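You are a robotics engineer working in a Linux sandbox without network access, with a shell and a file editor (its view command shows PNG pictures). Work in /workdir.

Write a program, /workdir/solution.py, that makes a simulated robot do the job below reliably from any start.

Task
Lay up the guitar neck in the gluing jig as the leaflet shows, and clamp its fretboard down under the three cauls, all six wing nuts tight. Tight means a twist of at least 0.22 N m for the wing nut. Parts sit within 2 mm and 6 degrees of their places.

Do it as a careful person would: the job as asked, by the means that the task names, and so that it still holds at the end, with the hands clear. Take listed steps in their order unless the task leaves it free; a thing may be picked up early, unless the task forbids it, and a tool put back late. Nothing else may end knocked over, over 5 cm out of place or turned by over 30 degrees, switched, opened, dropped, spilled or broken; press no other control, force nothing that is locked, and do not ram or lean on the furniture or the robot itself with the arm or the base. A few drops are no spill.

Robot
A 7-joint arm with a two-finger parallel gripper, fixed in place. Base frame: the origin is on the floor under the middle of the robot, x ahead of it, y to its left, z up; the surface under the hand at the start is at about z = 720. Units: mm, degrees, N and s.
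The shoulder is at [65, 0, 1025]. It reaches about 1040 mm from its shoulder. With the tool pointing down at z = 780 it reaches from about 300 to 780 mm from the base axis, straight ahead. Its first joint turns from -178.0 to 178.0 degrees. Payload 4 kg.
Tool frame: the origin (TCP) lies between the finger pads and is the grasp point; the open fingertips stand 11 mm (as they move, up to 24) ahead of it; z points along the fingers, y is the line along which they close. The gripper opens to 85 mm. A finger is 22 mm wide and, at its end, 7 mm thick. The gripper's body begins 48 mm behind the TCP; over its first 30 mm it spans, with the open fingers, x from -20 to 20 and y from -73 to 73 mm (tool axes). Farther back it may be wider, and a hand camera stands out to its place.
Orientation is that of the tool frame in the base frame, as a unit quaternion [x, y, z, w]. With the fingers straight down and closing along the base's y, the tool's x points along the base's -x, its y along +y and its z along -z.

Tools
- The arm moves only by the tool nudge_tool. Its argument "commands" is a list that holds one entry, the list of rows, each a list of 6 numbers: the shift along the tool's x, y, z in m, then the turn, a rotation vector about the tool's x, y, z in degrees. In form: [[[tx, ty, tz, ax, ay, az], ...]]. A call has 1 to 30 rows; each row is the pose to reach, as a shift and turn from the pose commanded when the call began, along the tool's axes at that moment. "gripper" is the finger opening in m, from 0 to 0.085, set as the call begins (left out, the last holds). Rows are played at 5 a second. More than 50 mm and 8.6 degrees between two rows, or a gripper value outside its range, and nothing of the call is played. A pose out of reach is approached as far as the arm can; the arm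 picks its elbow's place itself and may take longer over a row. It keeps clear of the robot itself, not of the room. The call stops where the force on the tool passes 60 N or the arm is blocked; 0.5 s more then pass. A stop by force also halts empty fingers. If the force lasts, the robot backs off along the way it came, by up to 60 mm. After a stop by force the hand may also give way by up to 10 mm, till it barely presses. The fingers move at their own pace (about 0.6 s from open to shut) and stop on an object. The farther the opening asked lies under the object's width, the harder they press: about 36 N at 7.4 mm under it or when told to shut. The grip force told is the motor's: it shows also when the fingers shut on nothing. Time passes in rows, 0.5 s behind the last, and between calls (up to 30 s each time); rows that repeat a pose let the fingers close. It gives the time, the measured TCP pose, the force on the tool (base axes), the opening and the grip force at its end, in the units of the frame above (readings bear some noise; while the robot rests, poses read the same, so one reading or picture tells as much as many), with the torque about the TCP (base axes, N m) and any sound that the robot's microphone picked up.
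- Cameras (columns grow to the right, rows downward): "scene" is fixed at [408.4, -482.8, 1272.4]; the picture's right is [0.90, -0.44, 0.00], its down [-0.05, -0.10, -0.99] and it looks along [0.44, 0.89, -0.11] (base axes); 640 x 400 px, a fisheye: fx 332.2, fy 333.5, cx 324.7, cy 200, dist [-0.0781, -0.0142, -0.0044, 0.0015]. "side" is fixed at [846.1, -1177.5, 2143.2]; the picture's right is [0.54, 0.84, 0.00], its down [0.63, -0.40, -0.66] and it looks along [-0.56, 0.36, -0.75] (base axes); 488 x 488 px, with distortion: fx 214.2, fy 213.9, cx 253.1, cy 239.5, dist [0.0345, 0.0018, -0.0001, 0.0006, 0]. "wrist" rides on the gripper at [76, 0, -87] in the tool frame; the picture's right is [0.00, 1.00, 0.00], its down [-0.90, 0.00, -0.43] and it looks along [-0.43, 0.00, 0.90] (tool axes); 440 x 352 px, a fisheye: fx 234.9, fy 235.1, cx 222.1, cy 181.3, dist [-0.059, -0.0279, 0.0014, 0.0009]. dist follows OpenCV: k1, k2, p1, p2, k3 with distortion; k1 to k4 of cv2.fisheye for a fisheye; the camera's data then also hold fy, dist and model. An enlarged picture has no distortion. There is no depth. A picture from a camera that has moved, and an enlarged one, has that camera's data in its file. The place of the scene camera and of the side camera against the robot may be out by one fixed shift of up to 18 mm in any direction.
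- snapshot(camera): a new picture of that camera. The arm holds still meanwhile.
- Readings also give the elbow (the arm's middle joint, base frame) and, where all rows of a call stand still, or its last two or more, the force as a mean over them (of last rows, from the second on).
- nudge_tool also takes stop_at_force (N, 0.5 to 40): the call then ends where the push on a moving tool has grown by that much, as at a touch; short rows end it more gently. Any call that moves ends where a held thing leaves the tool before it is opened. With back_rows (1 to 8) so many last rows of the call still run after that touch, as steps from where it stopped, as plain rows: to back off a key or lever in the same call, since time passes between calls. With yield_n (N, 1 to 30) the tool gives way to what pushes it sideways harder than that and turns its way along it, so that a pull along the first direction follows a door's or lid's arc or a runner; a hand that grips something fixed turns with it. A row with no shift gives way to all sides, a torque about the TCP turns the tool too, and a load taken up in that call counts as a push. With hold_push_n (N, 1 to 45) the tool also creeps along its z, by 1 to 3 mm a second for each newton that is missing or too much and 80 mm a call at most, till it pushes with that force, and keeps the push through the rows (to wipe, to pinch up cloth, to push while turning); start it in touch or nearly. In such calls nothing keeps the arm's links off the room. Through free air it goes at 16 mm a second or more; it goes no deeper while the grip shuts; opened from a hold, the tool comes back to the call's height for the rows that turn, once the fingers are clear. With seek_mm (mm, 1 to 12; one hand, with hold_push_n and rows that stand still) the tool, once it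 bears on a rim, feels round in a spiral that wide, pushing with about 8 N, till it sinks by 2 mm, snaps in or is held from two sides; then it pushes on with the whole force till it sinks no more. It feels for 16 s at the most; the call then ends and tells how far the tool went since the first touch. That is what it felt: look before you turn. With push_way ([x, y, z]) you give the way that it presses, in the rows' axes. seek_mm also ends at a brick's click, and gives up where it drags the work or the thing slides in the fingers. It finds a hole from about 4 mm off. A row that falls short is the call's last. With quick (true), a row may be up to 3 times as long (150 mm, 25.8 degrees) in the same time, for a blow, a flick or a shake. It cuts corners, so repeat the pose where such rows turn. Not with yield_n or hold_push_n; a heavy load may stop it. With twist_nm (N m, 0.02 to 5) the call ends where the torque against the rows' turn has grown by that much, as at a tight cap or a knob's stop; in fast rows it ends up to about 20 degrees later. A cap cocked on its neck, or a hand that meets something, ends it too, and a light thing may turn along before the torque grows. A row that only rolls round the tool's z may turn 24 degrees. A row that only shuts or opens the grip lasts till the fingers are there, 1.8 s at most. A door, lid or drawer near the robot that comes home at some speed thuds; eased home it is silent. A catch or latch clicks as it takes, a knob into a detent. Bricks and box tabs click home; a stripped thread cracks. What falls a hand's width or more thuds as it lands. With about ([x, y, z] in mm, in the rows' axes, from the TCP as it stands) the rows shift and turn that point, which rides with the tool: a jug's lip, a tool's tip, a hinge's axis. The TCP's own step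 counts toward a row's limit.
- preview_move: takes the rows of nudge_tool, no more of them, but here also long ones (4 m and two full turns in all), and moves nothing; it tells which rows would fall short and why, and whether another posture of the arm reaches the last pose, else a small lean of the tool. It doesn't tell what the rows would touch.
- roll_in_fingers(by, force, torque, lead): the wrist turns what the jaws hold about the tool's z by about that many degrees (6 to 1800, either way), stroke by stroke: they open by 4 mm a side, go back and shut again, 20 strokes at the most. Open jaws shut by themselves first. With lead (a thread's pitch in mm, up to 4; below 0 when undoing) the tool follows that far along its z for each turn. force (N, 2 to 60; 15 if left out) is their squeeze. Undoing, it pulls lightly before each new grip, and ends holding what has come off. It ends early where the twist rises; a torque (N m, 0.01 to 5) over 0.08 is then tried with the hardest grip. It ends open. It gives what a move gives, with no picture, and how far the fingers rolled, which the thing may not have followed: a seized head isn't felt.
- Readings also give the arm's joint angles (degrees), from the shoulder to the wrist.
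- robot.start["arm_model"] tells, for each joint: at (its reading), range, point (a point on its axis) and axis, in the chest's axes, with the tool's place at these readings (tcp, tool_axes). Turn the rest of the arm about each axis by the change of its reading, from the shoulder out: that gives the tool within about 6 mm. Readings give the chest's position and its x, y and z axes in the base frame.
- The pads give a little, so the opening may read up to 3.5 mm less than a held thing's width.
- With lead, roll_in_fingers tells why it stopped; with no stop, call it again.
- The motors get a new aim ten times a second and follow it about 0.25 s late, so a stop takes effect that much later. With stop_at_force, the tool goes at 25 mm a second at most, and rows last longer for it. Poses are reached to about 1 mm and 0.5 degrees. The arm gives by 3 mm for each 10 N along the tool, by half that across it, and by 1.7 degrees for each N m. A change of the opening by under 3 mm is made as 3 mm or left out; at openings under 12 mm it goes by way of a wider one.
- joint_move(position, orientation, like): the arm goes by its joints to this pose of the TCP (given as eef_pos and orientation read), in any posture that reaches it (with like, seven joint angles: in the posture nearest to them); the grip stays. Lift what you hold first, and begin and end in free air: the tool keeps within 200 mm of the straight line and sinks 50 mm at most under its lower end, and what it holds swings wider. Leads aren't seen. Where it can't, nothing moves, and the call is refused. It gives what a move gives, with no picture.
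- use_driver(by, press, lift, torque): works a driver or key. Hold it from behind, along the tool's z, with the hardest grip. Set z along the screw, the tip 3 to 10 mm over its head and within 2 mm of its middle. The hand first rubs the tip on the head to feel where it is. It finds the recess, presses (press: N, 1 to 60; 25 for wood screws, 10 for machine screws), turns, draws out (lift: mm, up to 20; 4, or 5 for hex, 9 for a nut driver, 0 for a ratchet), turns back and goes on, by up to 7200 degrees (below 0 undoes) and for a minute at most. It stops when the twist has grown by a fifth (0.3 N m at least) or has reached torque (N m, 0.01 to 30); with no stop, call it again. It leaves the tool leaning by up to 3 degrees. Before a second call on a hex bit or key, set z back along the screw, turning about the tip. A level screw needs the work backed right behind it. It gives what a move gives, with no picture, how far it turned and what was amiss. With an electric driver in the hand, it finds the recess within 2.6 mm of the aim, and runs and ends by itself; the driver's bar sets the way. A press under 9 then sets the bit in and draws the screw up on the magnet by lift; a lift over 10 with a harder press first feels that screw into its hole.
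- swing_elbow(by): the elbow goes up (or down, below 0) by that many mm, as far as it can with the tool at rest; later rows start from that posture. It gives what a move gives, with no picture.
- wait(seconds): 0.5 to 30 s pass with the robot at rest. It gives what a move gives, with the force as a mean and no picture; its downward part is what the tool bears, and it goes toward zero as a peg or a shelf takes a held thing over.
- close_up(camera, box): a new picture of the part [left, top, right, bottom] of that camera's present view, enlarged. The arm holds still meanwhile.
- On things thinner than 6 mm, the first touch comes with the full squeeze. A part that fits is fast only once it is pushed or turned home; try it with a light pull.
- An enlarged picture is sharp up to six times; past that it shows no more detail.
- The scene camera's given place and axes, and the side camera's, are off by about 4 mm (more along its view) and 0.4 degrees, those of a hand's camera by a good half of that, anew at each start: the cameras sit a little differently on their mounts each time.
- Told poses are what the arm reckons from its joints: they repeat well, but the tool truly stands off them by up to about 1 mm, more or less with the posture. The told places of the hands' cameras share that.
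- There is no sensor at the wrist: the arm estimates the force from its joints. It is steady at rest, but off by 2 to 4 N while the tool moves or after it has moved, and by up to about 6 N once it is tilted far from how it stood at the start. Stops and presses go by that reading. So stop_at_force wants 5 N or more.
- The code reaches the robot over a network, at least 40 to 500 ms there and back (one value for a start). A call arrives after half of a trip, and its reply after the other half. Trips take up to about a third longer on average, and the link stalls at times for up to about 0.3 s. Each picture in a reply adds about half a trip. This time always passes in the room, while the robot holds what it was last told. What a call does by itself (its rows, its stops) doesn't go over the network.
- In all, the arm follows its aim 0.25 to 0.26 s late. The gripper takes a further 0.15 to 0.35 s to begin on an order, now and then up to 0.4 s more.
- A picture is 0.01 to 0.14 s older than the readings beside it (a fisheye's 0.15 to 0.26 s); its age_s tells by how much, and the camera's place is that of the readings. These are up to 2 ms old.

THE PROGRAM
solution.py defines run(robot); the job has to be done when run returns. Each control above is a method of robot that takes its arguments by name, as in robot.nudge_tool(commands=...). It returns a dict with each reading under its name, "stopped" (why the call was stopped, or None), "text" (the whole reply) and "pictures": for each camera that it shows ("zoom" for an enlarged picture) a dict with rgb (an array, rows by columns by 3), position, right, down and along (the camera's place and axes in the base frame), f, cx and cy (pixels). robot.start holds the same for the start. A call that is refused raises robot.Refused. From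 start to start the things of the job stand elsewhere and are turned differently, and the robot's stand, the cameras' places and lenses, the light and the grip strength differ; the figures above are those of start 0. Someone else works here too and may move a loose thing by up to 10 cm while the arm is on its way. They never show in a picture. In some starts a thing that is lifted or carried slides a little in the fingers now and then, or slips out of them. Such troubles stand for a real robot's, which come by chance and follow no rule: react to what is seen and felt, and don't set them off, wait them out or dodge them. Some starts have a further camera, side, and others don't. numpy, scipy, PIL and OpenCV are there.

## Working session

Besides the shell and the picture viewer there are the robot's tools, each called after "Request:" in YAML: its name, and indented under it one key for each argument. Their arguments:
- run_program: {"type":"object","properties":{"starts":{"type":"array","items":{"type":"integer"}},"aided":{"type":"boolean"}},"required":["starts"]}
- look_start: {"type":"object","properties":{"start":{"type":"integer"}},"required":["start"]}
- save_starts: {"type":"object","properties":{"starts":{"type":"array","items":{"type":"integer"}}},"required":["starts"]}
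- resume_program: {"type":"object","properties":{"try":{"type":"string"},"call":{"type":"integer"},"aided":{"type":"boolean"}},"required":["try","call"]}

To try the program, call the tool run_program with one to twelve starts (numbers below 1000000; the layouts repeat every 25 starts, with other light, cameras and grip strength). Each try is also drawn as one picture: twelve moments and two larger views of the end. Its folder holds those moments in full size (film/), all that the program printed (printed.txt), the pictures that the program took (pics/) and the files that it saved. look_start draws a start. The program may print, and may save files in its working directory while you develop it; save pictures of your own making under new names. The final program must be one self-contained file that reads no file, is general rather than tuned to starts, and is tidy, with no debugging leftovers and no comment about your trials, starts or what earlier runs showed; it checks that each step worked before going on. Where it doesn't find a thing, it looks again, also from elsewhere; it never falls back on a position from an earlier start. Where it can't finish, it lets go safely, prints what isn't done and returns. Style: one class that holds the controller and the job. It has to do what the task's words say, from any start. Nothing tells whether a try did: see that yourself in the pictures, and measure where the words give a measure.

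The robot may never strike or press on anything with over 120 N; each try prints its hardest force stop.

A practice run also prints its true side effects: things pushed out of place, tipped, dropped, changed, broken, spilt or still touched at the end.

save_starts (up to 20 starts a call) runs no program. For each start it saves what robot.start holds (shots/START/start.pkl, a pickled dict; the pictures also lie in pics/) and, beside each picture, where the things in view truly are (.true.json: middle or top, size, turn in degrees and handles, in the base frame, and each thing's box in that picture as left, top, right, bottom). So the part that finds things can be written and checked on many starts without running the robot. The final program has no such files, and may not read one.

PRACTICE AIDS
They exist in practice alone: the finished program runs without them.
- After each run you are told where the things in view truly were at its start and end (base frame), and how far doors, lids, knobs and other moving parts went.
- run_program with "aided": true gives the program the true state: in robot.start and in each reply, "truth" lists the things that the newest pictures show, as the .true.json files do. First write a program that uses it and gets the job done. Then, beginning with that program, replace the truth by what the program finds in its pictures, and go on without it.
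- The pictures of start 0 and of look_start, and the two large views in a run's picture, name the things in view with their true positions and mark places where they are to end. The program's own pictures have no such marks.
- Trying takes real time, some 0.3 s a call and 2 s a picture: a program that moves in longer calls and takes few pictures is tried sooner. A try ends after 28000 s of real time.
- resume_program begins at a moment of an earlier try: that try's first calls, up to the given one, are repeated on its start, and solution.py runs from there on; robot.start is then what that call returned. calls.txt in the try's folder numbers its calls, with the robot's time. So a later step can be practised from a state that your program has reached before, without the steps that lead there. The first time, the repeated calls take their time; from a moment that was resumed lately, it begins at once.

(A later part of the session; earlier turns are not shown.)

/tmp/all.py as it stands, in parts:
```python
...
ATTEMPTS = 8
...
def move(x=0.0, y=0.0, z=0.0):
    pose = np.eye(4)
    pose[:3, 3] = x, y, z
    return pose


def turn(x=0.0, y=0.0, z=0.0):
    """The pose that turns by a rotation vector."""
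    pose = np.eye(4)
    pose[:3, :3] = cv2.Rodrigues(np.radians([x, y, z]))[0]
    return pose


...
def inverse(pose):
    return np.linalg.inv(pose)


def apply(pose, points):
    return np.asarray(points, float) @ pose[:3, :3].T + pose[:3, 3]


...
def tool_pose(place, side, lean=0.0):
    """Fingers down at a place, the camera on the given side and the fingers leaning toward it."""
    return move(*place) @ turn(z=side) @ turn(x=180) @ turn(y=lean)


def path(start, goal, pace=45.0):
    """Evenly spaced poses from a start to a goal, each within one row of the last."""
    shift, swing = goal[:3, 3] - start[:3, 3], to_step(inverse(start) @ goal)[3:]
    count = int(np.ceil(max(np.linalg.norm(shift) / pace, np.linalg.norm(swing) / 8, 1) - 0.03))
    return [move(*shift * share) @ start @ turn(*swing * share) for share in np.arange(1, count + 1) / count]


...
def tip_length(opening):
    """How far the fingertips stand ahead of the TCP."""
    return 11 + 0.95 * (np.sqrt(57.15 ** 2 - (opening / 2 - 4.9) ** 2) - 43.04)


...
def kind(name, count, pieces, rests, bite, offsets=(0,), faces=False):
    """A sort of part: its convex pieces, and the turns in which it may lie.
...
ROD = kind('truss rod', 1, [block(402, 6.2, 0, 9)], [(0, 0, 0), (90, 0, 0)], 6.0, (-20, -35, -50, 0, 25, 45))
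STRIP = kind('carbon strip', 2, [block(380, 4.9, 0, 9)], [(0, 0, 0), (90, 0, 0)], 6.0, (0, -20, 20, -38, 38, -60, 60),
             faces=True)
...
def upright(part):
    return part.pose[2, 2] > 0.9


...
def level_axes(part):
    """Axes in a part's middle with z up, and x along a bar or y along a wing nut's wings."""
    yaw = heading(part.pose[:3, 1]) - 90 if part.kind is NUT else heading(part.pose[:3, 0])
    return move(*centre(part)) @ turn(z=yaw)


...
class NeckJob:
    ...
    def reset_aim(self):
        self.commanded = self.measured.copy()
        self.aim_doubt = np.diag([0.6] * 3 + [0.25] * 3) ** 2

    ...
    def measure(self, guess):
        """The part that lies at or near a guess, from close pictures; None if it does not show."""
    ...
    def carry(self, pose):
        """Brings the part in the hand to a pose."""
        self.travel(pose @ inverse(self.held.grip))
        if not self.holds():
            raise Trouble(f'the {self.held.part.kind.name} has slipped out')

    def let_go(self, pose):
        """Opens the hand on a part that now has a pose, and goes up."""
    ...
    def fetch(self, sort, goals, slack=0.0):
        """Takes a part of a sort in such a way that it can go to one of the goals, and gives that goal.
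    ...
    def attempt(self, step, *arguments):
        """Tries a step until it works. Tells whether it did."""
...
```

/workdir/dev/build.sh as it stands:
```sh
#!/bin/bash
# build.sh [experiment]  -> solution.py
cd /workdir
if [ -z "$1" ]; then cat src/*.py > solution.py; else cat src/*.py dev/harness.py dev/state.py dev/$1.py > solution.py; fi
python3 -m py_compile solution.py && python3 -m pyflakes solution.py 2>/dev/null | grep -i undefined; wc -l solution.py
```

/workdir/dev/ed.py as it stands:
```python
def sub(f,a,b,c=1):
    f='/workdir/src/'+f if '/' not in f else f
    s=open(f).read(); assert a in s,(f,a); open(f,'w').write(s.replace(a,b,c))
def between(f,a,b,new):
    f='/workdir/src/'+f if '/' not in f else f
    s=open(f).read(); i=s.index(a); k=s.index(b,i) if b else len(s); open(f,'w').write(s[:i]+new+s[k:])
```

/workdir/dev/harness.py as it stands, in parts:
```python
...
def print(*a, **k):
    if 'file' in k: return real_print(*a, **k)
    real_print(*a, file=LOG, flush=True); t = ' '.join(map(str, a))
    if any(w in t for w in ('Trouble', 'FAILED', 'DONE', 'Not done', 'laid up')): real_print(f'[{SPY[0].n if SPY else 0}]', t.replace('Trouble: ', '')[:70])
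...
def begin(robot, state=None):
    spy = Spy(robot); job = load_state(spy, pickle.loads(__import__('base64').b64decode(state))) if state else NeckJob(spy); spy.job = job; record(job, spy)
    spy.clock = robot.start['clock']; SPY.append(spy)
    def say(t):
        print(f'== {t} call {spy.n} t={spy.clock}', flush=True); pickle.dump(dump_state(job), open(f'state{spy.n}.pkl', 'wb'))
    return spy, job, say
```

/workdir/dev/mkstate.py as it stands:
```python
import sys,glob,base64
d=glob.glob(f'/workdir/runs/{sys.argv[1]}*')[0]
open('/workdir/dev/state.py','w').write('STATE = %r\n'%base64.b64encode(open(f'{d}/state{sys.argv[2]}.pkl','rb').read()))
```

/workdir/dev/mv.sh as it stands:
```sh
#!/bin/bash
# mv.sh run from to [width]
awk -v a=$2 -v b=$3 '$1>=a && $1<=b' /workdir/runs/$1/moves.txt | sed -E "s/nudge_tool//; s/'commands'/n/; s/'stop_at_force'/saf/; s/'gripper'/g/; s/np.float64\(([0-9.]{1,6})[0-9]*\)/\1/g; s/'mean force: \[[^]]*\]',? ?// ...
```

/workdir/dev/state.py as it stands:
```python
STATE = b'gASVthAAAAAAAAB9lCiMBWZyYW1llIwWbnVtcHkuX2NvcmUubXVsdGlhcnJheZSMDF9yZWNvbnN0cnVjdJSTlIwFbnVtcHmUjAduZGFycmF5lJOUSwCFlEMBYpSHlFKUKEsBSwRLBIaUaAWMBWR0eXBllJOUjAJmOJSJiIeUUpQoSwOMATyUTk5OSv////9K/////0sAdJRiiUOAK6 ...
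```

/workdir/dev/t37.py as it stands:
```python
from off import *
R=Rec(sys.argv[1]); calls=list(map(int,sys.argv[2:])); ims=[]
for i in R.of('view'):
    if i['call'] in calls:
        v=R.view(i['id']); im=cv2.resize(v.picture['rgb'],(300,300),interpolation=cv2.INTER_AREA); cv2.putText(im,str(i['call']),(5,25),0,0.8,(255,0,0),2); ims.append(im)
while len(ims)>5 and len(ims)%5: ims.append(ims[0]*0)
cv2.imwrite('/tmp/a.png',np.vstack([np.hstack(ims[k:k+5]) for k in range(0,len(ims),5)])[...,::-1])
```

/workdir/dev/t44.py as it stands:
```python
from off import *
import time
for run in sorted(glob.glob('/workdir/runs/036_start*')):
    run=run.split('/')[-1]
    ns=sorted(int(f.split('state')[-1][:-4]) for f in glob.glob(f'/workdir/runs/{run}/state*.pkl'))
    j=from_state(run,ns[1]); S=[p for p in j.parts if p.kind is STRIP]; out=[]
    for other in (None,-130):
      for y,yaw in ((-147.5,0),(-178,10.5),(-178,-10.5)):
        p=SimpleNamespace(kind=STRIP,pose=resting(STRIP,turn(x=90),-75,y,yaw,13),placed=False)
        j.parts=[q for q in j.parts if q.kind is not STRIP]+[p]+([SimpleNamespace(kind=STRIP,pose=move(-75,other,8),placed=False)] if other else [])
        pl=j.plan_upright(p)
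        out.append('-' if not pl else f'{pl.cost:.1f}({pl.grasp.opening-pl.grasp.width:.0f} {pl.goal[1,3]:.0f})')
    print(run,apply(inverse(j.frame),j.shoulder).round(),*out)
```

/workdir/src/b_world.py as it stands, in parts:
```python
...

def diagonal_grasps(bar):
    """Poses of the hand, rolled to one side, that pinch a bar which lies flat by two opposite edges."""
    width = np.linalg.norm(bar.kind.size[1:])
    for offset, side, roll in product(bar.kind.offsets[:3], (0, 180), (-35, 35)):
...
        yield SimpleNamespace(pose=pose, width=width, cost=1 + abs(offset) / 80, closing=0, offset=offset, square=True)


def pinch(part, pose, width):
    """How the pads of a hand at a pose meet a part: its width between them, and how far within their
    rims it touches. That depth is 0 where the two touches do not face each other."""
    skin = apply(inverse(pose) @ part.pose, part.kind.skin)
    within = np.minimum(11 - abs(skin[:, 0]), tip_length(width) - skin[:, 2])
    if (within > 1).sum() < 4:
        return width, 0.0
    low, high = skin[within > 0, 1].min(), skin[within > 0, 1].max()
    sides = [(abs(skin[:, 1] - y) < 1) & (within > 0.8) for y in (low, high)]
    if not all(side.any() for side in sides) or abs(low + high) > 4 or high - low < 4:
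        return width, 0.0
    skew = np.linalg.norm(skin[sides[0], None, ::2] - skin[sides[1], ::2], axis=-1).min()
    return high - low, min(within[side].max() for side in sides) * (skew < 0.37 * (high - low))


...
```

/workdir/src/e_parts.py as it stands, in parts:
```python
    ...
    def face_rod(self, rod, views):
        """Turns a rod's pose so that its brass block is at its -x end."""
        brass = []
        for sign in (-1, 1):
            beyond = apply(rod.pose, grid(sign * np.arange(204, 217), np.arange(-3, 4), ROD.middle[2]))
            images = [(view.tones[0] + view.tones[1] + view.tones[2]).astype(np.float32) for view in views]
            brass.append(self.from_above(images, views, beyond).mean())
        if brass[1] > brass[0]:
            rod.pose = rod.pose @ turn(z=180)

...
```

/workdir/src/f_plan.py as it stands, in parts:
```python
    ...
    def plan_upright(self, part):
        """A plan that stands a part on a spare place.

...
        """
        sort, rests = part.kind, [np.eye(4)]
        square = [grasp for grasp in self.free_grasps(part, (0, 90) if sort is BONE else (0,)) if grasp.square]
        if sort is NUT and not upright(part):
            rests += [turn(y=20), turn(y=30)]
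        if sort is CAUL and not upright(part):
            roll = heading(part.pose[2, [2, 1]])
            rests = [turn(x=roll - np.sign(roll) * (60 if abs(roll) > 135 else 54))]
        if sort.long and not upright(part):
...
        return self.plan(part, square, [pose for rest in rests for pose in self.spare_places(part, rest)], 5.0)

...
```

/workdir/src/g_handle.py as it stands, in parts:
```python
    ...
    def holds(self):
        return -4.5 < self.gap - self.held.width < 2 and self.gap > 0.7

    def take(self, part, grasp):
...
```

```bash
cd /workdir/dev; grep "settle" ../runs/040_start52/log.txt | head -40; ./mv.sh 040_start52 28 33 170 | grep -v "g: 0.085"; ./mv.sh 040_start52 59 81 170 | grep -v "g: 0.085"; python3 t37.py 040_start52 29 60 71 79
```

```text
  [8] settle carbon strip at [-72.9 -96.9  11. ] tilt 90 share 0.77 score 0.70
  [27] settle carbon strip at [ -75.2 -144.1   13.8] tilt 90 share 0.88 score 0.77
  [58] settle carbon strip at [ -75.5 -142.4   13.7] tilt 90 share 0.90 score 0.77
  [77] settle carbon strip at [ -75.  -176.5   15.2] tilt 90 share 0.64 score 0.75
28 428.7  {n: 16,g: 0.0242} p [-75.2,-118.3,52.1] F [1.7,-0.2,1.6] T [-0.14,-0.06,-0.05] gap 24.1 0.1 [59,70,9,49,-13,97,-95]
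30 431.4  {n: 6,saf: 12} p [-75.0,-131.7,31.3] F [0.4,-0.9,3.3] T [0.12,-0.22,0.05] gap 24.1 0.0 [59,69,9,54,-13,93,-94]
31 432.7  {n: 1,g: 0.0001} p [-75.2,-130.2,34.5] F [1.2,-0.6,8.4] T [0.06,-0.29,0.05] gap 4.9 40.6 [59,69,9,54,-13,93,-95]
32 434.5  {n: 1,g: 0.0149} p [-75.1,-130.1,34.5] F [0.6,-1.4,2.2] T [0.1,-0.34,0.1] gap 14.7 0.2 [59,69,9,53,-13,93,-95]
33 436.2  {n: 5} p [-75.0,-131.7,71.2] F [-0.5,0.2,0.9] T [-0.23,-0.28,0.16] gap 14.7 0.0 [59,66,9,54,-13,96,-95]
59 500.4  {n: 16,g: 0.0242} p [-75.0,-116.1,52.1] F [-1.6,0.9,1.5] T [-0.19,-0.34,0.4] gap 23.4 0.1 [63,70,23,49,-24,99,-90]
61 503.0  {n: 6,saf: 12} p [-75.4,-130.2,31.6] F [0.2,2.6,3.6] T [-0.28,-0.26,0.25] gap 23.4 0.1 [64,70,22,54,-24,95,-89]
62 504.4  {n: 1,g: 0.0001} p [-75.4,-130.1,31.7] F [0.5,2.5,3.8] T [-0.24,-0.26,0.23] gap 9.4 43.8 [64,70,22,54,-24,95,-89]
63 505.9  {n: 4} p [-75.4,-130.2,56.0] F [0.2,2.5,1.3] T [-0.33,-0.24,0.36] gap 9.4 44.4 [64,68,22,54,-23,97,-89]
64 512.7  {n: 30} p [-72.2,-165.6,53.8] F [-1.7,0.7,1.4] T [-0.21,-0.45,0.22] gap 9.4 44.1 [43,68,-22,60,4,92,64]
65 515.5  {n: 10,saf: 18.0} p [-72.7,-165.2,32.0] F [-0.9,0.8,1.8] T [-0.18,-0.47,0.25] gap 4.5 40.1 [44,71,-21,59,5,91,65]
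66 516.7  {n: 2} p [-72.7,-165.1,32.1] F [-1.0,1.0,1.9] T [-0.19,-0.5,0.27] gap 4.5 40.6 [44,71,-21,59,5,91,65]
67 518.1  {n: 1,g: 0.0085} p [-72.7,-165.2,32.1] F [-0.9,1.0,1.9] T [-0.21,-0.47,0.27] gap 8.0 0.2 [44,71,-21,59,5,91,65]
68 520.5  {n: 8} p [-69.9,-152.3,47.1] F [-1.6,2.6,1.5] T [-0.44,-0.54,0.44] gap 8.0 0.2 [44,71,-21,55,5,94,65]
69 522.0  {n: 4} p [-70.1,-152.4,82.6] F [-1.7,1.5,0.1] T [-0.39,-0.38,0.26] gap 8.0 0.0 [44,68,-22,55,4,97,64]
78 542.0  {n: 20,g: 0.0242} p [-71.0,-151.7,53.1] F [-0.1,1.7,1.3] T [-0.25,-0.42,0.3] gap 24.8 0.0 [49,64,-8,63,-4,87,-108]
80 544.6  {n: 6,saf: 12} p [-73.2,-164.5,32.0] F [0.3,1.7,3.1] T [-0.27,-0.4,0.21] gap 24.8 0.2 [49,64,-8,66,-4,82,-108]
81 546.0  {n: 1,g: 0.0002} p [-73.2,-165.1,31.7] F [0.0,1.7,2.5] T [-0.31,-0.4,0.22] gap 4.5 40.0 [49,64,-8,67,-4,82,-108]
```

View /tmp/a.png

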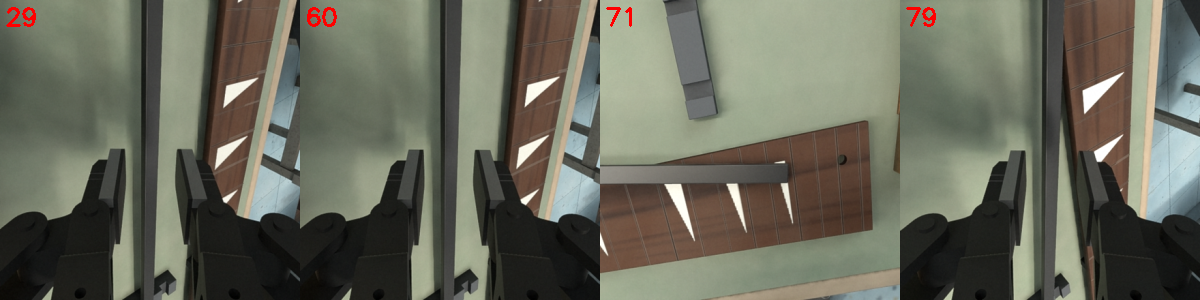

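```bash
cd /workdir/dev; cat > /tmp/e2.py <<'EOF'
import sys; sys.path.insert(0,'/workdir/dev')
from ed import *
between('b_world.py','def diagonal_grasps','def pinch(','''def diagonal_grasps(bar):
    """Poses of the hand, rolled to one side, in which a pinch swings a flat-lying bar onto its edge between the pads."""
    width = np.linalg.norm(bar.kind.size[1:])
    for offset, side, roll in product(bar.kind.offsets[:3], (0, 180), (-45, 45, -40, 40, -35, 35)):
        pose = level_axes(bar) @ tool_pose((offset, 0, 0), side) @ turn(x=roll) @ move(z=5.5 - tip_length(width))
        yield SimpleNamespace(pose=pose, width=width, cost=(50 - abs(roll)) / 8 + abs(offset) / 80, closing=0, offset=offset,
                              square=True)


''')
sub('f_plan.py',"""            rests = [turn(x=roll) for roll in (14, -14, 166, -166)]
""","""            square = [grasp for grasp in square if abs(grasp.pose[2, 1]) > 0.5]
            rests = [turn(x=roll) for roll in (50, -50, 130, -130)]
""")
sub('f_plan.py',"A wing nut or a bar rights itself from a small tilt. An overturned caul is tipped over an edge, onto its next face.","A wing nut rights itself from a small tilt. An overturned caul is tipped over an edge, onto its next face.\n        A bar that lies flat is taken by a rolled hand, and set down by an upright one.")
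sub('g_handle.py',"""        return -4.5 < self.gap - self.held.width < 2 and self.gap > 0.7
""","""        sort, width = self.held.part.kind, self.held.width
        narrowest = min(width, sort.size[1]) if sort.long else width
        return max(narrowest - 4.5, 0.7) < self.gap < width + 2
""")
EOF
python3 /tmp/e2.py; sed -i 's/{pl.grasp.opening-pl.grasp.width:.0f} {pl.goal\[1,3\]:.0f}/{pl.grasp.opening-pl.grasp.width:.0f} {np.degrees(np.arcsin(pl.grasp.pose[2,1])):.0f} {pl.goal[1,3]:.0f} {(pl.goal@inverse(p.pose)@pl.grasp.pose)[2,2]:.2f}/; s/for other in (None,-130)/for other in (None,)/' t44.py; python3 t44.py; ./build.sh exp_h
```

```text
036_start50 [   2. -595.  305.] 2.7(14 40 -110 -1.00) 2.3(8 -45 -110 -1.00) 2.1(8 -45 -110 -1.00)
036_start51 [   2. -645.  305.] 3.4(14 -35 -110 -1.00) 2.9(14 -40 -110 -1.00) 2.7(14 -40 -110 -1.00)
036_start52 [  51. -595.  305.] 2.7(14 40 -110 -1.00) 2.5(8 -45 -110 -1.00) 2.1(8 -45 -110 -1.00)
036_start53 [ 108. -577.  306.] 2.6(14 40 -110 -1.00) 2.4(8 -45 -110 -1.00) 2.0(8 -45 -110 -1.00)
036_start54 [   1. -528.  305.] 2.0(8 45 -110 -1.00) 1.9(8 -45 -110 -1.00) 1.9(8 -45 -110 -1.00)
036_start55 [-198. -652.  305.] 3.8(14 35 -110 -1.00) 2.8(14 40 -110 -1.00) 3.1(14 -35 -110 -1.00)
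036_start56 [   0. -603.  305.] 2.8(14 40 -110 -1.00) 2.4(8 -45 -110 -1.00) 2.2(8 -45 -110 -1.00)
036_start57 [-251. -604.  305.] 3.0(14 40 -110 -1.00) 2.3(8 45 -110 -1.00) 2.7(14 -40 -110 -1.00)
036_start58 [  57. -576.  305.] 2.5(8 45 -110 -1.00) 2.2(8 45 -110 -1.00) 1.9(8 -45 -110 -1.00)
036_start59 [ 110. -578.  305.] 2.6(14 40 -110 -1.00) 2.4(8 -45 -110 -1.00) 2.0(8 -45 -110 -1.00)
036_start60 [  53. -647.  306.] 3.5(14 -35 -110 -1.00) 3.1(14 -35 -110 -1.00) 2.7(14 -40 -110 -1.00)
036_start61 [  60. -582.  304.] 2.6(14 40 -110 -1.00) 2.3(8 -45 -110 -1.00) 2.0(8 -45 -110 -1.00)
1810 solution.py
```

Request:
resume_program:
  try: "036_start52"
  call: 160
  aided: true

```text
start 52: the program ran to its end; ended at 538 s after 75 calls; force stops 0; side effects: none; picture: runs/041_start52/film.png
truly, at the start (base frame, mm): truss rod middle [281.0, 394.0, 733.0], turned -45.0 degrees; carbon strip middle [305.0, 418.0, 733.0], turned -45.0 degrees; carbon strip middle [329.0, 442.0, 733.0], turned -45.0 degrees; slotted fretboard middle [241.0, 354.0, 731.0], turned -45.0 degrees; bone nut middle [542.0, 137.0, 726.0], turned 142.0 degrees; cork-faced caul middle [466.0, 209.0, 729.0], turned 128.0 degrees; cork-faced caul middle [494.0, 166.0, 729.0], turned -50.0 degrees; cork-faced caul middle [735.0, 275.0, 729.0], turned -99.0 degrees; wing nut middle [-79.0, 738.0, 727.0], turned 168.0 degrees; wing nut middle [155.0, 609.0, 727.0], turned 28.0 degrees; wing nut middle [129.0, 668.0, 727.0], turned 2.0 degrees; wing nut middle [98.0, 588.0, 727.0], turned 153.0 degrees; wing nut middle [-14.0, 702.0, 727.0], turned -148.0 degrees; wing nut middle [89.0, 763.0, 727.0], turned -99.0 degrees
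truly, at the end (base frame, mm): truss rod middle [447.0, 459.0, 755.0], turned -45.0 degrees; carbon strip middle [467.0, 459.0, 755.0], turned -45.0 degrees; carbon strip middle [447.0, 440.0, 755.0], turned -45.0 degrees; slotted fretboard middle [241.0, 354.0, 731.0], turned -45.0 degrees; bone nut middle [542.0, 137.0, 726.0], turned 142.0 degrees; cork-faced caul middle [466.0, 209.0, 729.0], turned 128.0 degrees; cork-faced caul middle [494.0, 166.0, 729.0], turned -50.0 degrees; cork-faced caul middle [735.0, 275.0, 729.0], turned -99.0 degrees; wing nut middle [98.0, 588.0, 727.0], turned 153.0 degrees; leaflet middle [565.0, 616.0, 853.0], turned -46.0 degrees
[8] DONE [([10, 13, 36], 0), ([-73, -99, 15], 63)] False
[26] DONE [([10, 13, 36], 0), ([-76, -175, 16], 88)] False
[31] the carbon strip slipped out of the fingers.
[57] DONE [([10, 13, 36], 0), ([-74, -184, 19], 177)] True
[75] DONE True
```

```bash
cd /workdir/dev; grep "settle" ../runs/041_start52/log.txt | head -40; ./mv.sh 041_start52 27 36 200 | grep -v "g: 0.085"
```

```text
  [8] settle carbon strip at [-72.8 -97.   10.9] tilt 90 share 0.79 score 0.70
  [26] settle carbon strip at [ -76.1 -174.7   13.8] tilt 90 share 0.79 score 0.77
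  [57] settle carbon strip at [ -73.7 -183.6   18.5] tilt 1 share 0.71 score 0.63
27 425.9  {n: 17,g: 0.0242} p [-81.0,-147.3,48.9] F [1.0,1.5,1.9] T [-0.27,-0.1,0.15] gap 24.1 0.1 [58,71,-2,50,-1,100,-94]
29 428.5  {n: 5,saf: 12} p [-79.0,-161.1,31.0] F [1.5,2.2,3.0] T [-0.31,-0.12,0.05] gap 24.1 0.1 [58,70,-2,55,-1,95,-94]
30 429.9  {n: 1,g: np.float64(8.639049840405733e-05)} p [-79.0,-161.7,31.0] F [1.0,1.2,3.3] T [-0.16,-0.33,0.09] gap 4.5 40.0 [58,70,-2,55,-1,95,-94]
31 431.5  {n: 4} p [-78.5,-161.5,55.5] F [-0.1,-0.3,2.0] T [-0.13,-0.21,0.14] gap 0.0 33.6 [58,68,-2,55,-1,97,-94] stopped in row 4: the held thing left the tool; the commanded pose is now the measure
32 432.9  {n: 1,g: 0.01} p [-78.5,-161.5,55.4] F [-0.4,-0.1,2.1] T [-0.14,-0.25,0.18] gap 10.1 0.1 [58,68,-2,55,-1,97,-94]
33 434.6  {n: 5} p [-78.5,-161.8,95.7] F [1.2,2.0,1.8] T [-0.29,-0.04,0.18] gap 10.1 0.1 [58,64,-2,55,-1,100,-94]
```

```bash
cd /workdir/dev; ls ../runs/036_start50/*.pkl | head -30 | tr '\n' ' '; cat > exp_h.py <<'EOF'
def run(robot):
    spy, job, say = begin(robot, STATE); job.reset_aim(); measure = job.measure
    def m(guess):
        r = measure(guess)
        print('DONE', [(apply(inverse(job.frame), t['centre']).round().astype(int).tolist(), t['tilt']) for t in spy.truth if guess.kind.name in t['name']], r and upright(r)); return r
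    job.measure = m
    global ATTEMPTS; ATTEMPTS = 3
    try:
        for sort, (x, y, z, yaw), seat in ((ROD, (-60, -272, 18, 2), (5.7, 0)), (STRIP, (-30, -72, 30, 0), (10, 14)), (STRIP, (0, -8, 52, 4), (10, -14))):
            goals = [move(x, y, z) @ turn(z=yaw + f) @ turn(x=r) for f in (0, 180) for r in (32, -32, 42, -42)]
            goal = job.fetch(sort, goals, 6); job.carry(goal); job.let_go(goal); job.surveyed = False
            print('DONE', job.attempt(job.lay_bar, sort, *seat)); say('bar')
    except Exception: traceback.print_exc(file=__import__('sys').stdout)
EOF
python3 mkstate.py 036_start50 27; ./build.sh exp_h
```

```text
../runs/036_start50/rec.pkl ../runs/036_start50/state123.pkl ../runs/036_start50/state148.pkl ../runs/036_start50/state193.pkl ../runs/036_start50/state211.pkl ../runs/036_start50/state229.pkl ../runs/036_start50/state27.pkl ../runs/036_start50/state311.pkl ../runs/036_start50/state389.pkl ../runs/036_start50/state504.pkl ../runs/036_start50/state529.pkl ../runs/036_start50/state593.pkl ../runs/036_start50/state675.pkl ../runs/036_start50/state69.pkl ../runs/036_start50/state701.pkl ../runs/036_start50/state767.pkl ../runs/036_start50/state857.pkl ../runs/036_start50/state887.pkl ../runs/036_start50/state897.pkl ../runs/036_start50/state908.pkl ../runs/036_start50/state918.pkl ../runs/036_start50/state920.pkl ../runs/036_start50/state921.pkl ../runs/036_start50/state96.pkl 1813 solution.py
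```

Request:
resume_program:
  try: "036_start50"
  call: 27
  aided: true

```text
start 50: the program ran to its end; ended at 450 s after 187 calls; force stops 0; side effects: none; picture: runs/042_start50/film.png
truly, at the start (base frame, mm): truss rod middle [316.0, 358.0, 733.0], turned -45.0 degrees; carbon strip middle [340.0, 382.0, 733.0], turned -45.0 degrees; carbon strip middle [364.0, 407.0, 733.0], turned -45.0 degrees; slotted fretboard middle [277.0, 319.0, 731.0], turned -45.0 degrees; bone nut middle [574.0, 91.0, 726.0], turned -114.0 degrees; cork-faced caul middle [554.0, 14.0, 729.0], turned 42.0 degrees; cork-faced caul middle [536.0, 155.0, 729.0], turned -26.0 degrees; cork-faced caul middle [668.0, 133.0, 729.0], turned 85.0 degrees; wing nut middle [216.0, 589.0, 727.0], turned -43.0 degrees; wing nut middle [186.0, 574.0, 727.0], turned -74.0 degrees; wing nut middle [9.0, 744.0, 727.0], turned -24.0 degrees; wing nut middle [48.0, 678.0, 727.0], turned -17.0 degrees; wing nut middle [-15.0, 605.0, 727.0], turned -32.0 degrees; wing nut middle [137.0, 751.0, 727.0], turned 84.0 degrees
truly, at the end (base frame, mm): truss rod middle [483.0, 424.0, 755.0], turned -45.0 degrees; carbon strip middle [502.0, 424.0, 755.0], turned -45.0 degrees; carbon strip middle [415.0, 393.0, 722.0], turned -45.0 degrees; slotted fretboard middle [277.0, 319.0, 731.0], turned -45.0 degrees; bone nut middle [574.0, 91.0, 726.0], turned -114.0 degrees; cork-faced caul middle [554.0, 14.0, 729.0], turned 42.0 degrees; cork-faced caul middle [536.0, 155.0, 729.0], turned -26.0 degrees; cork-faced caul middle [668.0, 133.0, 729.0], turned 85.0 degrees; wing nut middle [216.0, 589.0, 727.0], turned -43.0 degrees; wing nut middle [186.0, 574.0, 727.0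], turned -74.0 degrees; wing nut middle [9.0, 744.0, 727.0], turned -24.0 degrees; wing nut middle [48.0, 678.0, 727.0], turned -17.0 degrees; wing nut middle [-15.0, 605.0, 727.0], turned -32.0 degrees; leaflet middle [576.0, 630.0, 853.0], turned -41.0 degrees
[24] DONE [([-76, -164, 14], 0)] True
[57] DONE [([-71, -274, 6], 29)] True
[59] the truss rod is no longer where it was.
[85] DONE [([-71, -274, 6], 29)] False
[103] DONE [([-67, -181, 19], 3)] True
[120] DONE True
[128] DONE [([-76, -130, 14], 0), ([-77, -96, 14], 0)] True
[162] DONE [([-76, -130, 14], 0), ([-31, -69, 3], 90)] True
[179] DONE True
[187] DONE [([9, 14, 36], 0), ([-31, -69, 3], 90)] False
Traceback (most recent call last):
  File "solution.py", line 1811, in run
    goal = job.fetch(sort, goals, 6); job.carry(goal); job.let_go(goal); job.surveyed = False
  File "solution.py", line 1394, in fetch
    self.clear_out(part, 4.5 + moved)
    ~~~~~~~~~~~~~~^^^^^^^^^^^^^^^^^^^
  File "solution.py", line 1376, in clear_out
    raise Trouble(f'the hand has no room to take the {part.kind.name}')
<run_path>.Trouble: the hand has no room to take the carbon strip
```

```bash
cd /workdir/dev; grep "settle" ../runs/042_start50/log.txt | head -40; ./mv.sh 042_start50 86 96 170 | grep -v "g: 0.085"
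sed -i 's/((ROD, (-60, -272, 18, 2), (5.7, 0)), (STRIP, (-30, -72, 30, 0), (10, 14)), (STRIP, (0, -8, 52, 4), (10, -14)))/((STRIP, (0, -6, 52, 4), (10, 14)), (STRIP, (-75, -150, 26, 1), (10, -14)), (ROD, (-75, -115, 26, 0), (5.7, 0)))/; s/for r in (32, -32, 42, -42)/for r in (42, -42)/' exp_h.py; ./build.sh exp_h
```

```text
  [24] settle truss rod at [ -66.  -164.2   12.5] tilt 1 share 0.92 score 0.87
  [57] settle truss rod at [ -60.1 -271.    11. ] tilt 0 share 0.73 score 0.58
  [85] settle truss rod at [ -61.6 -272.2   10.3] tilt 90 share 0.61 score 0.64
  [103] settle truss rod at [ -74.8 -183.    18.2] tilt 1 share 0.81 score 0.88
  [128] settle carbon strip at [-75.7 -96.   11.2] tilt 0 share 0.90 score 0.63
  [162] settle carbon strip at [ -75.5 -129.8   10.5] tilt 1 share 0.88 score 0.68
  [187] settle carbon strip at [-30.  -69.8  -1.5] tilt 90 share 1.00 score 0.89
86 243.0  {n: 16,g: 0.0230} p [-85.6,-274.2,59.0] F [-1.0,0.5,1.0] T [0.08,0.09,0.08] gap 22.9 0.1 [67,41,-16,118,44,47,18]
88 245.4  {n: 6,saf: 12} p [-85.5,-273.4,27.0] F [-0.1,1.2,0.2] T [-0.18,0.07,0.0] gap 22.9 0.1 [69,45,-14,118,48,43,14]
89 246.6  {n: 1,g: 0.0} p [-85.4,-273.6,27.2] F [-0.9,0.6,0.3] T [-0.18,0.03,-0.04] gap 5.9 29.4 [68,45,-14,118,48,43,14]
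90 247.9  {n: 4} p [-85.8,-273.2,52.4] F [0.3,0.7,-2.0] T [-0.11,0.21,-0.13] gap 5.9 28.6 [67,42,-16,118,45,46,17]
91 253.7  {n: 26} p [-50.9,-178.4,60.7] F [-0.6,-1.2,-2.0] T [0.02,-0.05,-0.19] gap 5.9 29.3 [34,44,-1,105,-32,46,-43]
92 256.3  {n: 10,saf: 18.0} p [-51.2,-177.8,40.4] F [-1.4,-3.4,3.4] T [0.44,-0.09,-0.19] gap 5.9 29.8 [33,46,-2,105,-33,43,-41]
93 257.2  {n: 2} p [-51.3,-177.9,40.5] F [-1.3,-3.5,1.9] T [0.43,-0.17,-0.22] gap 5.9 29.1 [33,46,-2,106,-33,43,-41]
94 258.2  {n: 1,g: 0.0179} p [-51.2,-178.0,40.5] F [-1.1,-3.4,1.3] T [0.32,-0.29,-0.23] gap 18.0 0.1 [33,46,-2,106,-33,43,-42]
95 259.5  {n: 4} p [-51.1,-178.2,75.4] F [1.6,-2.2,-0.3] T [0.19,0.31,-0.17] gap 18.0 0.0 [34,42,-1,105,-32,47,-44]
1813 solution.py
```

Request:
resume_program:
  try: "036_start50"
  call: 27
  aided: true

```text
start 50: the program ran to its end; ended at 1141 s after 536 calls; force stops 0; side effects: neck rod is still touched; picture: runs/043_start50/film.png
truly, at the start (base frame, mm): truss rod middle [316.0, 358.0, 733.0], turned -45.0 degrees; carbon strip middle [340.0, 382.0, 733.0], turned -45.0 degrees; carbon strip middle [364.0, 407.0, 733.0], turned -45.0 degrees; slotted fretboard middle [277.0, 319.0, 731.0], turned -45.0 degrees; bone nut middle [574.0, 91.0, 726.0], turned -114.0 degrees; cork-faced caul middle [554.0, 14.0, 729.0], turned 42.0 degrees; cork-faced caul middle [536.0, 155.0, 729.0], turned -26.0 degrees; cork-faced caul middle [668.0, 133.0, 729.0], turned 85.0 degrees; wing nut middle [216.0, 589.0, 727.0], turned -43.0 degrees; wing nut middle [186.0, 574.0, 727.0], turned -74.0 degrees; wing nut middle [9.0, 744.0, 727.0], turned -24.0 degrees; wing nut middle [48.0, 678.0, 727.0], turned -17.0 degrees; wing nut middle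 [-15.0, 605.0, 727.0], turned -32.0 degrees; wing nut middle [137.0, 751.0, 727.0], turned 84.0 degrees
truly, at the end (base frame, mm): 
[25] DONE [([-76, -130, 14], 0), ([-77, -96, 14], 0)] True
[59] DONE [([-76, -130, 14], 0), ([-1, -10, 43], 90)] False
[78] DONE [([-76, -130, 14], 0), ([-76, -109, 15], 90)] False
[97] DONE [] True
[114] DONE True
[123] DONE [] True
[156] DONE [] False
[175] DONE [] True
[192] DONE True
[200] DONE [] True
[234] DONE [] False
[253] DONE [] False
[274] DONE [] False
[293] DONE [] False
[315] DONE [] False
[334] DONE [] False
[342] the truss rod slipped out of the fingers.
[366] DONE [] False
[386] DONE [] False
[405] DONE [] False
[426] DONE [] False
[445] DONE [] False
[468] DONE [] False
[487] DONE [] False
[508] DONE [] False
[508] the truss rod does not come to lie well.
[532] DONE [] True
[536] the fingers did not shut on the truss rod.
[536] DONE False
```

```bash
cd /workdir/dev; grep "settle" ../runs/043_start50/log.txt | tail -18; ./mv.sh 043_start50 235 536 170 | grep -v "g: 0.085" | awk '{print $1,$3,$4,$5,$6,$7,$8,$9,$10,$(NF-3),$(NF-2),$(NF-1)}' | grep -E "g: |saf: 18" | head -48 | cut -c1-120; python3 t37.py 043_start50 228 236 247 255 268 276 526 534
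```

```text
  [156] settle carbon strip at [ -74.2 -146.2   13.9] tilt 90 share 0.88 score 0.79
  [175] settle carbon strip at [ -75.4 -117.1   13.4] tilt 1 share 0.88 score 0.68
  [200] settle truss rod at [ -66. -164.   13.] tilt 2 share 0.94 score 0.88
  [234] settle truss rod at [ -74.4 -119.    13.2] tilt 90 share 0.90 score 0.89
  [253] settle truss rod at [ -74.8 -117.1   13. ] tilt 90 share 0.91 score 0.89
  [274] settle truss rod at [ -75.  -117.1   13.5] tilt 90 share 0.89 score 0.88
  [293] settle truss rod at [ -74.8 -117.2   14.2] tilt 90 share 0.91 score 0.90
  [315] settle truss rod at [ -75.  -117.6   14. ] tilt 90 share 0.92 score 0.89
  [334] settle truss rod at [ -75.  -117.6   13.7] tilt 90 share 0.94 score 0.89
  [366] settle truss rod at [ -74.7 -125.8   15.5] tilt 90 share 0.89 score 0.89
  [386] settle truss rod at [ -74.6 -116.1   13. ] tilt 90 share 0.95 score 0.89
  [405] settle truss rod at [ -75.5 -117.    13.3] tilt 89 share 0.89 score 0.89
  [426] settle truss rod at [ -74.1 -117.4   13.3] tilt 90 share 0.93 score 0.89
  [445] settle truss rod at [ -73.6 -117.3   14. ] tilt 89 share 0.87 score 0.89
  [468] settle truss rod at [ -74.6 -116.8   14.3] tilt 90 share 0.92 score 0.89
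  [487] settle truss rod at [ -74.5 -117.    14.7] tilt 90 share 0.85 score 0.89
  [508] settle truss rod at [ -74.4 -117.3   13.2] tilt 90 share 0.89 score 0.88
  [532] settle truss rod at [ -73.9 -117.3   14.1] tilt 90 share 0.89 score 0.90
235 {n: 16,g: 0.0249} p [-94.7,-93.7,52.5] F [-2.5,-0.1,-0.9] T gap 25.1 0.1
238 {n: 1,g: 0.0009} p [-94.1,-107.2,31.7] F [-1.3,0.0,0.1] T gap 10.5 29.8
242 {n: 10,saf: 18.0} p [-55.4,-111.9,37.4] F [0.0,-0.3,2.1] T gap 10.5 29.9
244 {n: 1,g: 0.0225} p [-55.2,-112.0,37.4] F [0.2,-0.9,0.9] T gap 22.3 0.0
254 {n: 22,g: 0.0249} p [-55.0,-91.6,52.7] F [-2.3,0.8,-0.6] T gap 24.8 0.0
257 {n: 1,g: 0.0009} p [-55.2,-105.4,31.8] F [-1.4,-0.5,0.4] T gap 10.5 29.7
262 {n: 10,saf: 18.0} p [-94.8,-112.1,37.5] F [-1.1,-1.4,0.9] T gap 10.5 30.0
264 {n: 1,g: 0.0225} p [-94.8,-112.1,37.5] F [-0.5,-0.5,-0.6] T gap 22.3 0.0
275 {n: 16,g: 0.0249} p [-94.7,-90.7,52.4] F [-1.6,0.2,-0.6] T gap 25.1 0.0
278 {n: 1,g: 0.0009} p [-94.7,-105.9,31.7] F [-1.2,2.4,-0.9] T gap 10.5 30.1
282 {n: 10,saf: 18.0} p [-55.0,-111.4,36.9] F [-2.0,-1.0,0.0] T gap 9.9 29.7
284 {n: 1,g: 0.0219} p [-55.8,-111.6,36.9] F [-0.3,-0.9,0.2] T gap 22.3 0.0
294 {n: 30,g: 0.0249} p [-60.9,-93.1,135.0] F [-2.6,0.3,-1.7] T gap 25.1 0.0
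295 {n: 5,g: 0.0249} p [-54.4,-91.2,52.4] F [-1.2,0.5,-2.4] T gap 25.1 0.1
299 {n: 1,g: 0.0009} p [-54.3,-105.9,31.9] F [-1.1,1.2,-0.8] T gap 10.5 29.4
303 {n: 10,saf: 18.0} p [-95.5,-112.3,37.8] F [-1.4,-0.3,3.1] T gap 10.5 29.7
305 {n: 1,g: 0.0225} p [-95.5,-112.4,38.3] F [-1.0,-0.2,0.6] T gap 22.3 0.0
316 {n: 16,g: 0.0249} p [-94.8,-92.1,52.8] F [-2.4,1.0,-1.7] T gap 24.5 0.0
319 {n: 1,g: 0.0009} p [-94.9,-106.4,31.4] F [-0.7,3.0,-1.5] T gap 10.5 29.6
323 {n: 10,saf: 18.0} p [-55.4,-111.9,36.9] F [-0.8,-0.6,2.1] T gap 9.9 29.5
325 {n: 1,g: 0.0219} p [-55.2,-112.1,36.9] F [-0.9,-1.1,1.0] T gap 22.3 0.0
335 {n: 30,g: 0.0249} p [-61.8,-93.8,134.7] F [-0.4,0.6,-0.4] T gap 24.8 0.1
336 {n: 5,g: 0.0249} p [-54.1,-91.6,53.0] F [-1.3,2.2,-2.1] T gap 24.8 0.1
340 {n: 1,g: 0.0009} p [-55.0,-106.1,31.9] F [-1.8,1.0,-1.3] T gap 10.5 29.2
367 {n: 30,g: 0.0249} p [-51.6,-104.0,52.3] F [-1.4,0.6,0.8] T gap 25.1 0.1
370 {n: 1,g: 0.0011} p [-53.5,-119.1,30.5] F [-1.4,1.3,-1.4] T gap 10.5 29.8
374 {n: 10,saf: 18.0} p [-95.5,-110.7,37.6] F [0.5,-0.7,-2.4] T gap 10.5 29.7
376 {n: 1,g: 0.0225} p [-95.4,-110.8,37.8] F [-0.3,0.0,-0.9] T gap 22.3 0.1
387 {n: 16,g: 0.0249} p [-95.0,-90.3,53.4] F [-1.0,0.6,-0.9] T gap 24.8 0.0
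390 {n: 1,g: 0.0009} p [-94.8,-104.1,32.6] F [-2.0,1.6,0.8] T gap 10.5 29.8
394 {n: 10,saf: 18.0} p [-54.8,-111.1,38.0] F [-0.5,0.3,1.9] T gap 10.5 29.6
396 {n: 1,g: 0.0225} p [-55.5,-111.5,38.5] F [0.1,0.0,0.9] T gap 22.3 0.0
406 {n: 30,g: 0.0249} p [-62.2,-93.9,135.2] F [-0.5,0.8,-1.0] T gap 24.5 0.3
407 {n: 5,g: 0.0249} p [-55.8,-91.1,52.8] F [-2.1,-0.5,-1.4] T gap 24.5 0.1
410 {n: 1,g: 0.0009} p [-54.8,-105.8,31.9] F [-0.3,0.6,-0.5] T gap 10.5 29.7
414 {n: 10,saf: 18.0} p [-95.3,-111.4,37.3] F [-0.2,-1.4,3.5] T gap 10.5 29.4
416 {n: 1,g: 0.0225} p [-95.3,-111.6,37.3] F [-0.5,-2.1,1.1] T gap 22.3 0.1
427 {n: 16,g: 0.0249} p [-93.9,-91.3,53.5] F [-1.3,0.8,-1.9] T gap 25.1 0.0
430 {n: 1,g: 0.0009} p [-94.3,-105.9,32.0] F [-3.0,1.3,-0.3] T gap 10.5 29.2
434 {n: 10,saf: 18.0} p [-54.1,-111.8,37.8] F [-2.2,-1.8,0.6] T gap 10.5 30.0
436 {n: 1,g: 0.0225} p [-54.1,-111.8,37.8] F [-1.4,-1.6,-1.8] T gap 22.3 0.1
446 {n: 30,g: 0.0249} p [-60.6,-93.8,135.4] F [-1.1,0.7,-0.6] T gap 25.1 0.0
447 {n: 5,g: 0.0249} p [-53.4,-91.6,53.1] F [-0.1,0.9,-0.7] T gap 25.1 0.0
451 {n: 1,g: 0.0009} p [-53.6,-105.6,31.6] F [-1.5,0.9,-0.6] T gap 10.5 29.5
456 {n: 10,saf: 18.0} p [-94.9,-111.6,37.2] F [-1.2,-0.6,2.7] T gap 10.5 29.7
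458 {n: 1,g: 0.0225} p [-94.8,-111.6,37.2] F [-0.9,-0.2,0.6] T gap 22.3 0.2
469 {n: 16,g: 0.0249} p [-94.8,-90.9,53.1] F [-2.4,2.0,-0.6] T gap 25.1 0.2
472 {n: 1,g: 0.0009} p [-94.4,-105.5,31.8] F [-1.3,1.1,-1.3] T gap 10.5 29.8
```

View /tmp/a.png

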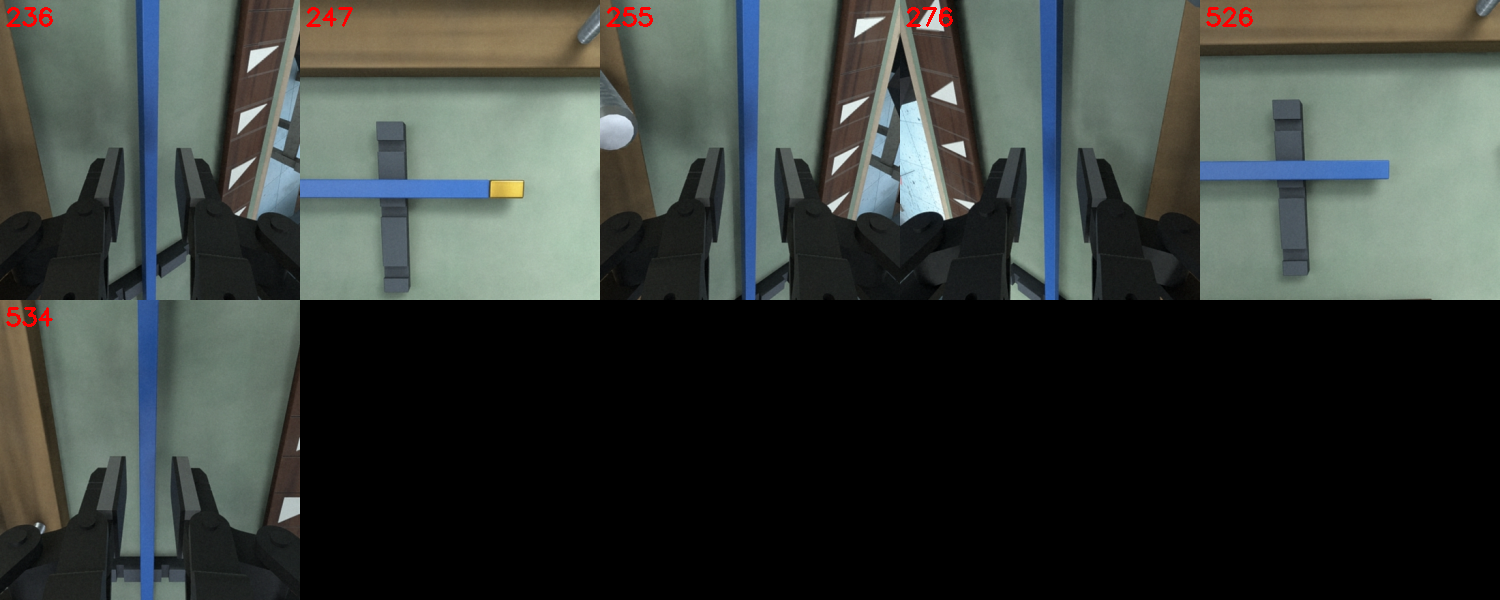

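```bash
cd /workdir/dev; cat > /tmp/e2.py <<'EOF'
import sys; sys.path.insert(0,'/workdir/dev')
from ed import *
sub('f_plan.py',"""            rests = [turn(x=roll) for roll in (50, -50, 130, -130)]
""","""            rests = [turn(x=half + sign * (50 if sort is STRIP else 22)) for half in (0, 180) for sign in (-1, 1)]
""")
sub('f_plan.py',"A bar that lies flat is taken by a rolled hand, and set down by an upright one.","A bar that lies flat is pinched by a rolled hand: a strip swings upright between the pads, the rod is rolled on.")
sub('b_world.py',"in which a pinch swings a flat-lying bar onto its edge between the pads.","that pinch a flat-lying bar by two opposite edges.")
sub('e_parts.py',"            rod.pose = rod.pose @ turn(z=180)","            rod.pose = rod.pose @ move(*ROD.middle) @ turn(*180 * rod.pose[2, :3].round()) @ move(*-ROD.middle)")
EOF
python3 /tmp/e2.py; sed -i 's/((STRIP, (0, -6, 52, 4), (10, 14)), (STRIP, (-75, -150, 26, 1), (10, -14)), (ROD, (-75, -115, 26, 0), (5.7, 0)))/((ROD, (0, -6, 56, 5), (5.7, 0)),)/; s/for r in (42, -42)/for r in (44, -44)/; s/for f in (0, 180)/for f in (0,)/' exp_h.py; sed -i 's/(ROD, (0, -6, 56, 5)/(ROD, (-66, -149, 27, 0)/' exp_h.py; ./build.sh exp_h
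```

```text
1813 solution.py
```

Request:
resume_program:
  try: "036_start50"
  call: 27
  aided: true

```text
start 50: the program ran to its end; ended at 319 s after 121 calls; force stops 0; side effects: neck rod is still touched; picture: runs/044_start50/film.png
truly, at the start (base frame, mm): truss rod middle [316.0, 358.0, 733.0], turned -45.0 degrees; carbon strip middle [340.0, 382.0, 733.0], turned -45.0 degrees; carbon strip middle [364.0, 407.0, 733.0], turned -45.0 degrees; slotted fretboard middle [277.0, 319.0, 731.0], turned -45.0 degrees; bone nut middle [574.0, 91.0, 726.0], turned -114.0 degrees; cork-faced caul middle [554.0, 14.0, 729.0], turned 42.0 degrees; cork-faced caul middle [536.0, 155.0, 729.0], turned -26.0 degrees; cork-faced caul middle [668.0, 133.0, 729.0], turned 85.0 degrees; wing nut middle [216.0, 589.0, 727.0], turned -43.0 degrees; wing nut middle [186.0, 574.0, 727.0], turned -74.0 degrees; wing nut middle [9.0, 744.0, 727.0], turned -24.0 degrees; wing nut middle [48.0, 678.0, 727.0], turned -17.0 degrees; wing nut middle [-15.0, 605.0, 727.0], turned -32.0 degrees; wing nut middle [137.0, 751.0, 727.0], turned 84.0 degrees
truly, at the end (base frame, mm): truss rod middle [327.0, 371.0, 735.0], turned -45.0 degrees; carbon strip middle [340.0, 381.0, 733.0], turned -45.0 degrees; carbon strip middle [364.0, 407.0, 733.0], turned -45.0 degrees; slotted fretboard middle [277.0, 319.0, 731.0], turned -45.0 degrees; bone nut middle [574.0, 91.0, 726.0], turned -114.0 degrees; cork-faced caul middle [554.0, 14.0, 729.0], turned 42.0 degrees; cork-faced caul middle [536.0, 155.0, 729.0], turned -26.0 degrees; cork-faced caul middle [668.0, 133.0, 729.0], turned 85.0 degrees; wing nut middle [216.0, 589.0, 727.0], turned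 -43.0 degrees; wing nut middle [9.0, 744.0, 727.0], turned -24.0 degrees; wing nut middle [48.0, 678.0, 727.0], turned -17.0 degrees; wing nut middle [-15.0, 605.0, 727.0], turned -32.0 degrees; leaflet middle [576.0, 630.0, 853.0], turned -41.0 degrees
[24] DONE [([-76, -164, 14], 0)] True
[57] DONE [([-77, -147, 16], 90)] False
[61] the fingers did not shut on the truss rod.
[87] DONE [([-76, -144, 16], 90)] False
[91] the fingers did not shut on the truss rod.
[117] DONE [([-77, -147, 16], 90)] False
[121] the fingers did not shut on the truss rod.
[121] DONE False
```

```bash
cd /workdir/dev; grep "settle" ../runs/044_start50/log.txt | tail -18; ./mv.sh 044_start50 58 62 170;  ./mv.sh 044_start50 88 92 170; ./mv.sh 044_start50 118 121 170; python3 t37.py 044_start50 59 89 119
```

```text
  [24] settle truss rod at [ -66.  -164.    13.1] tilt 1 share 0.91 score 0.87
  [57] settle truss rod at [ -66.2 -146.9   14.8] tilt 90 share 0.91 score 0.90
  [87] settle truss rod at [ -66.3 -144.8   15.8] tilt 91 share 0.90 score 0.90
  [117] settle truss rod at [ -67.  -147.4   14.5] tilt 90 share 0.85 score 0.89
58 186.5  {n: 16,g: 0.0230} p [-86.1,-146.7,73.1] F [-1.9,-0.3,0.7] T [-0.06,-0.18,0.02] gap 22.9 0.1 [63,40,11,103,-11,39,-90]
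60 188.9  {n: 6,saf: 12} p [-86.6,-146.3,41.9] F [-0.4,-0.9,1.8] T [0.14,0.13,-0.02] gap 22.9 0.1 [62,43,10,104,-12,34,-90]
61 190.2  {n: 1,g: 0.0} p [-86.5,-146.4,42.4] F [-0.3,-1.0,1.1] T [0.14,0.09,-0.08] gap 0.0 24.1 [62,43,10,104,-12,34,-90]
62 191.2  {n: 1,g: 0.01} p [-86.1,-146.4,42.7] F [-0.5,-1.5,4.6] T [0.14,0.11,-0.07] gap 9.9 0.0 [62,43,10,104,-12,34,-90]
88 250.4  {n: 16,g: 0.0230} p [-86.4,-144.7,73.3] F [-1.4,-1.9,1.1] T [0.35,-0.13,-0.06] gap 23.6 0.2 [73,42,27,103,-27,42,-77]
90 252.8  {n: 6,saf: 12} p [-86.1,-143.4,41.7] F [-0.9,-0.1,2.8] T [-0.07,0.01,0.04] gap 23.2 0.1 [71,45,25,104,-29,38,-75]
91 254.0  {n: 1,g: 0.0} p [-85.8,-143.0,42.3] F [1.6,0.1,2.7] T [-0.12,0.02,0.0] gap 0.0 19.5 [72,45,25,104,-29,38,-75]
92 255.3  {n: 1,g: 0.01} p [-86.4,-143.1,42.6] F [0.2,0.1,3.4] T [-0.06,-0.05,-0.02] gap 9.6 0.1 [72,45,25,104,-29,37,-75]
118 314.9  {n: 16,g: 0.0230} p [-86.9,-147.5,73.2] F [-0.8,-0.9,0.4] T [0.15,-0.04,-0.13] gap 23.2 0.1 [70,41,22,103,-22,40,-80]
120 317.3  {n: 6,saf: 12} p [-86.3,-146.8,42.4] F [-1.6,-0.5,3.2] T [0.01,-0.13,-0.01] gap 23.2 0.0 [69,44,20,104,-24,36,-79]
121 318.5  {n: 1,g: 0.0} p [-86.3,-146.9,42.4] F [1.3,-1.5,4.1] T [0.13,0.29,0.0] gap 0.0 19.8 [69,44,20,104,-24,36,-79]
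```

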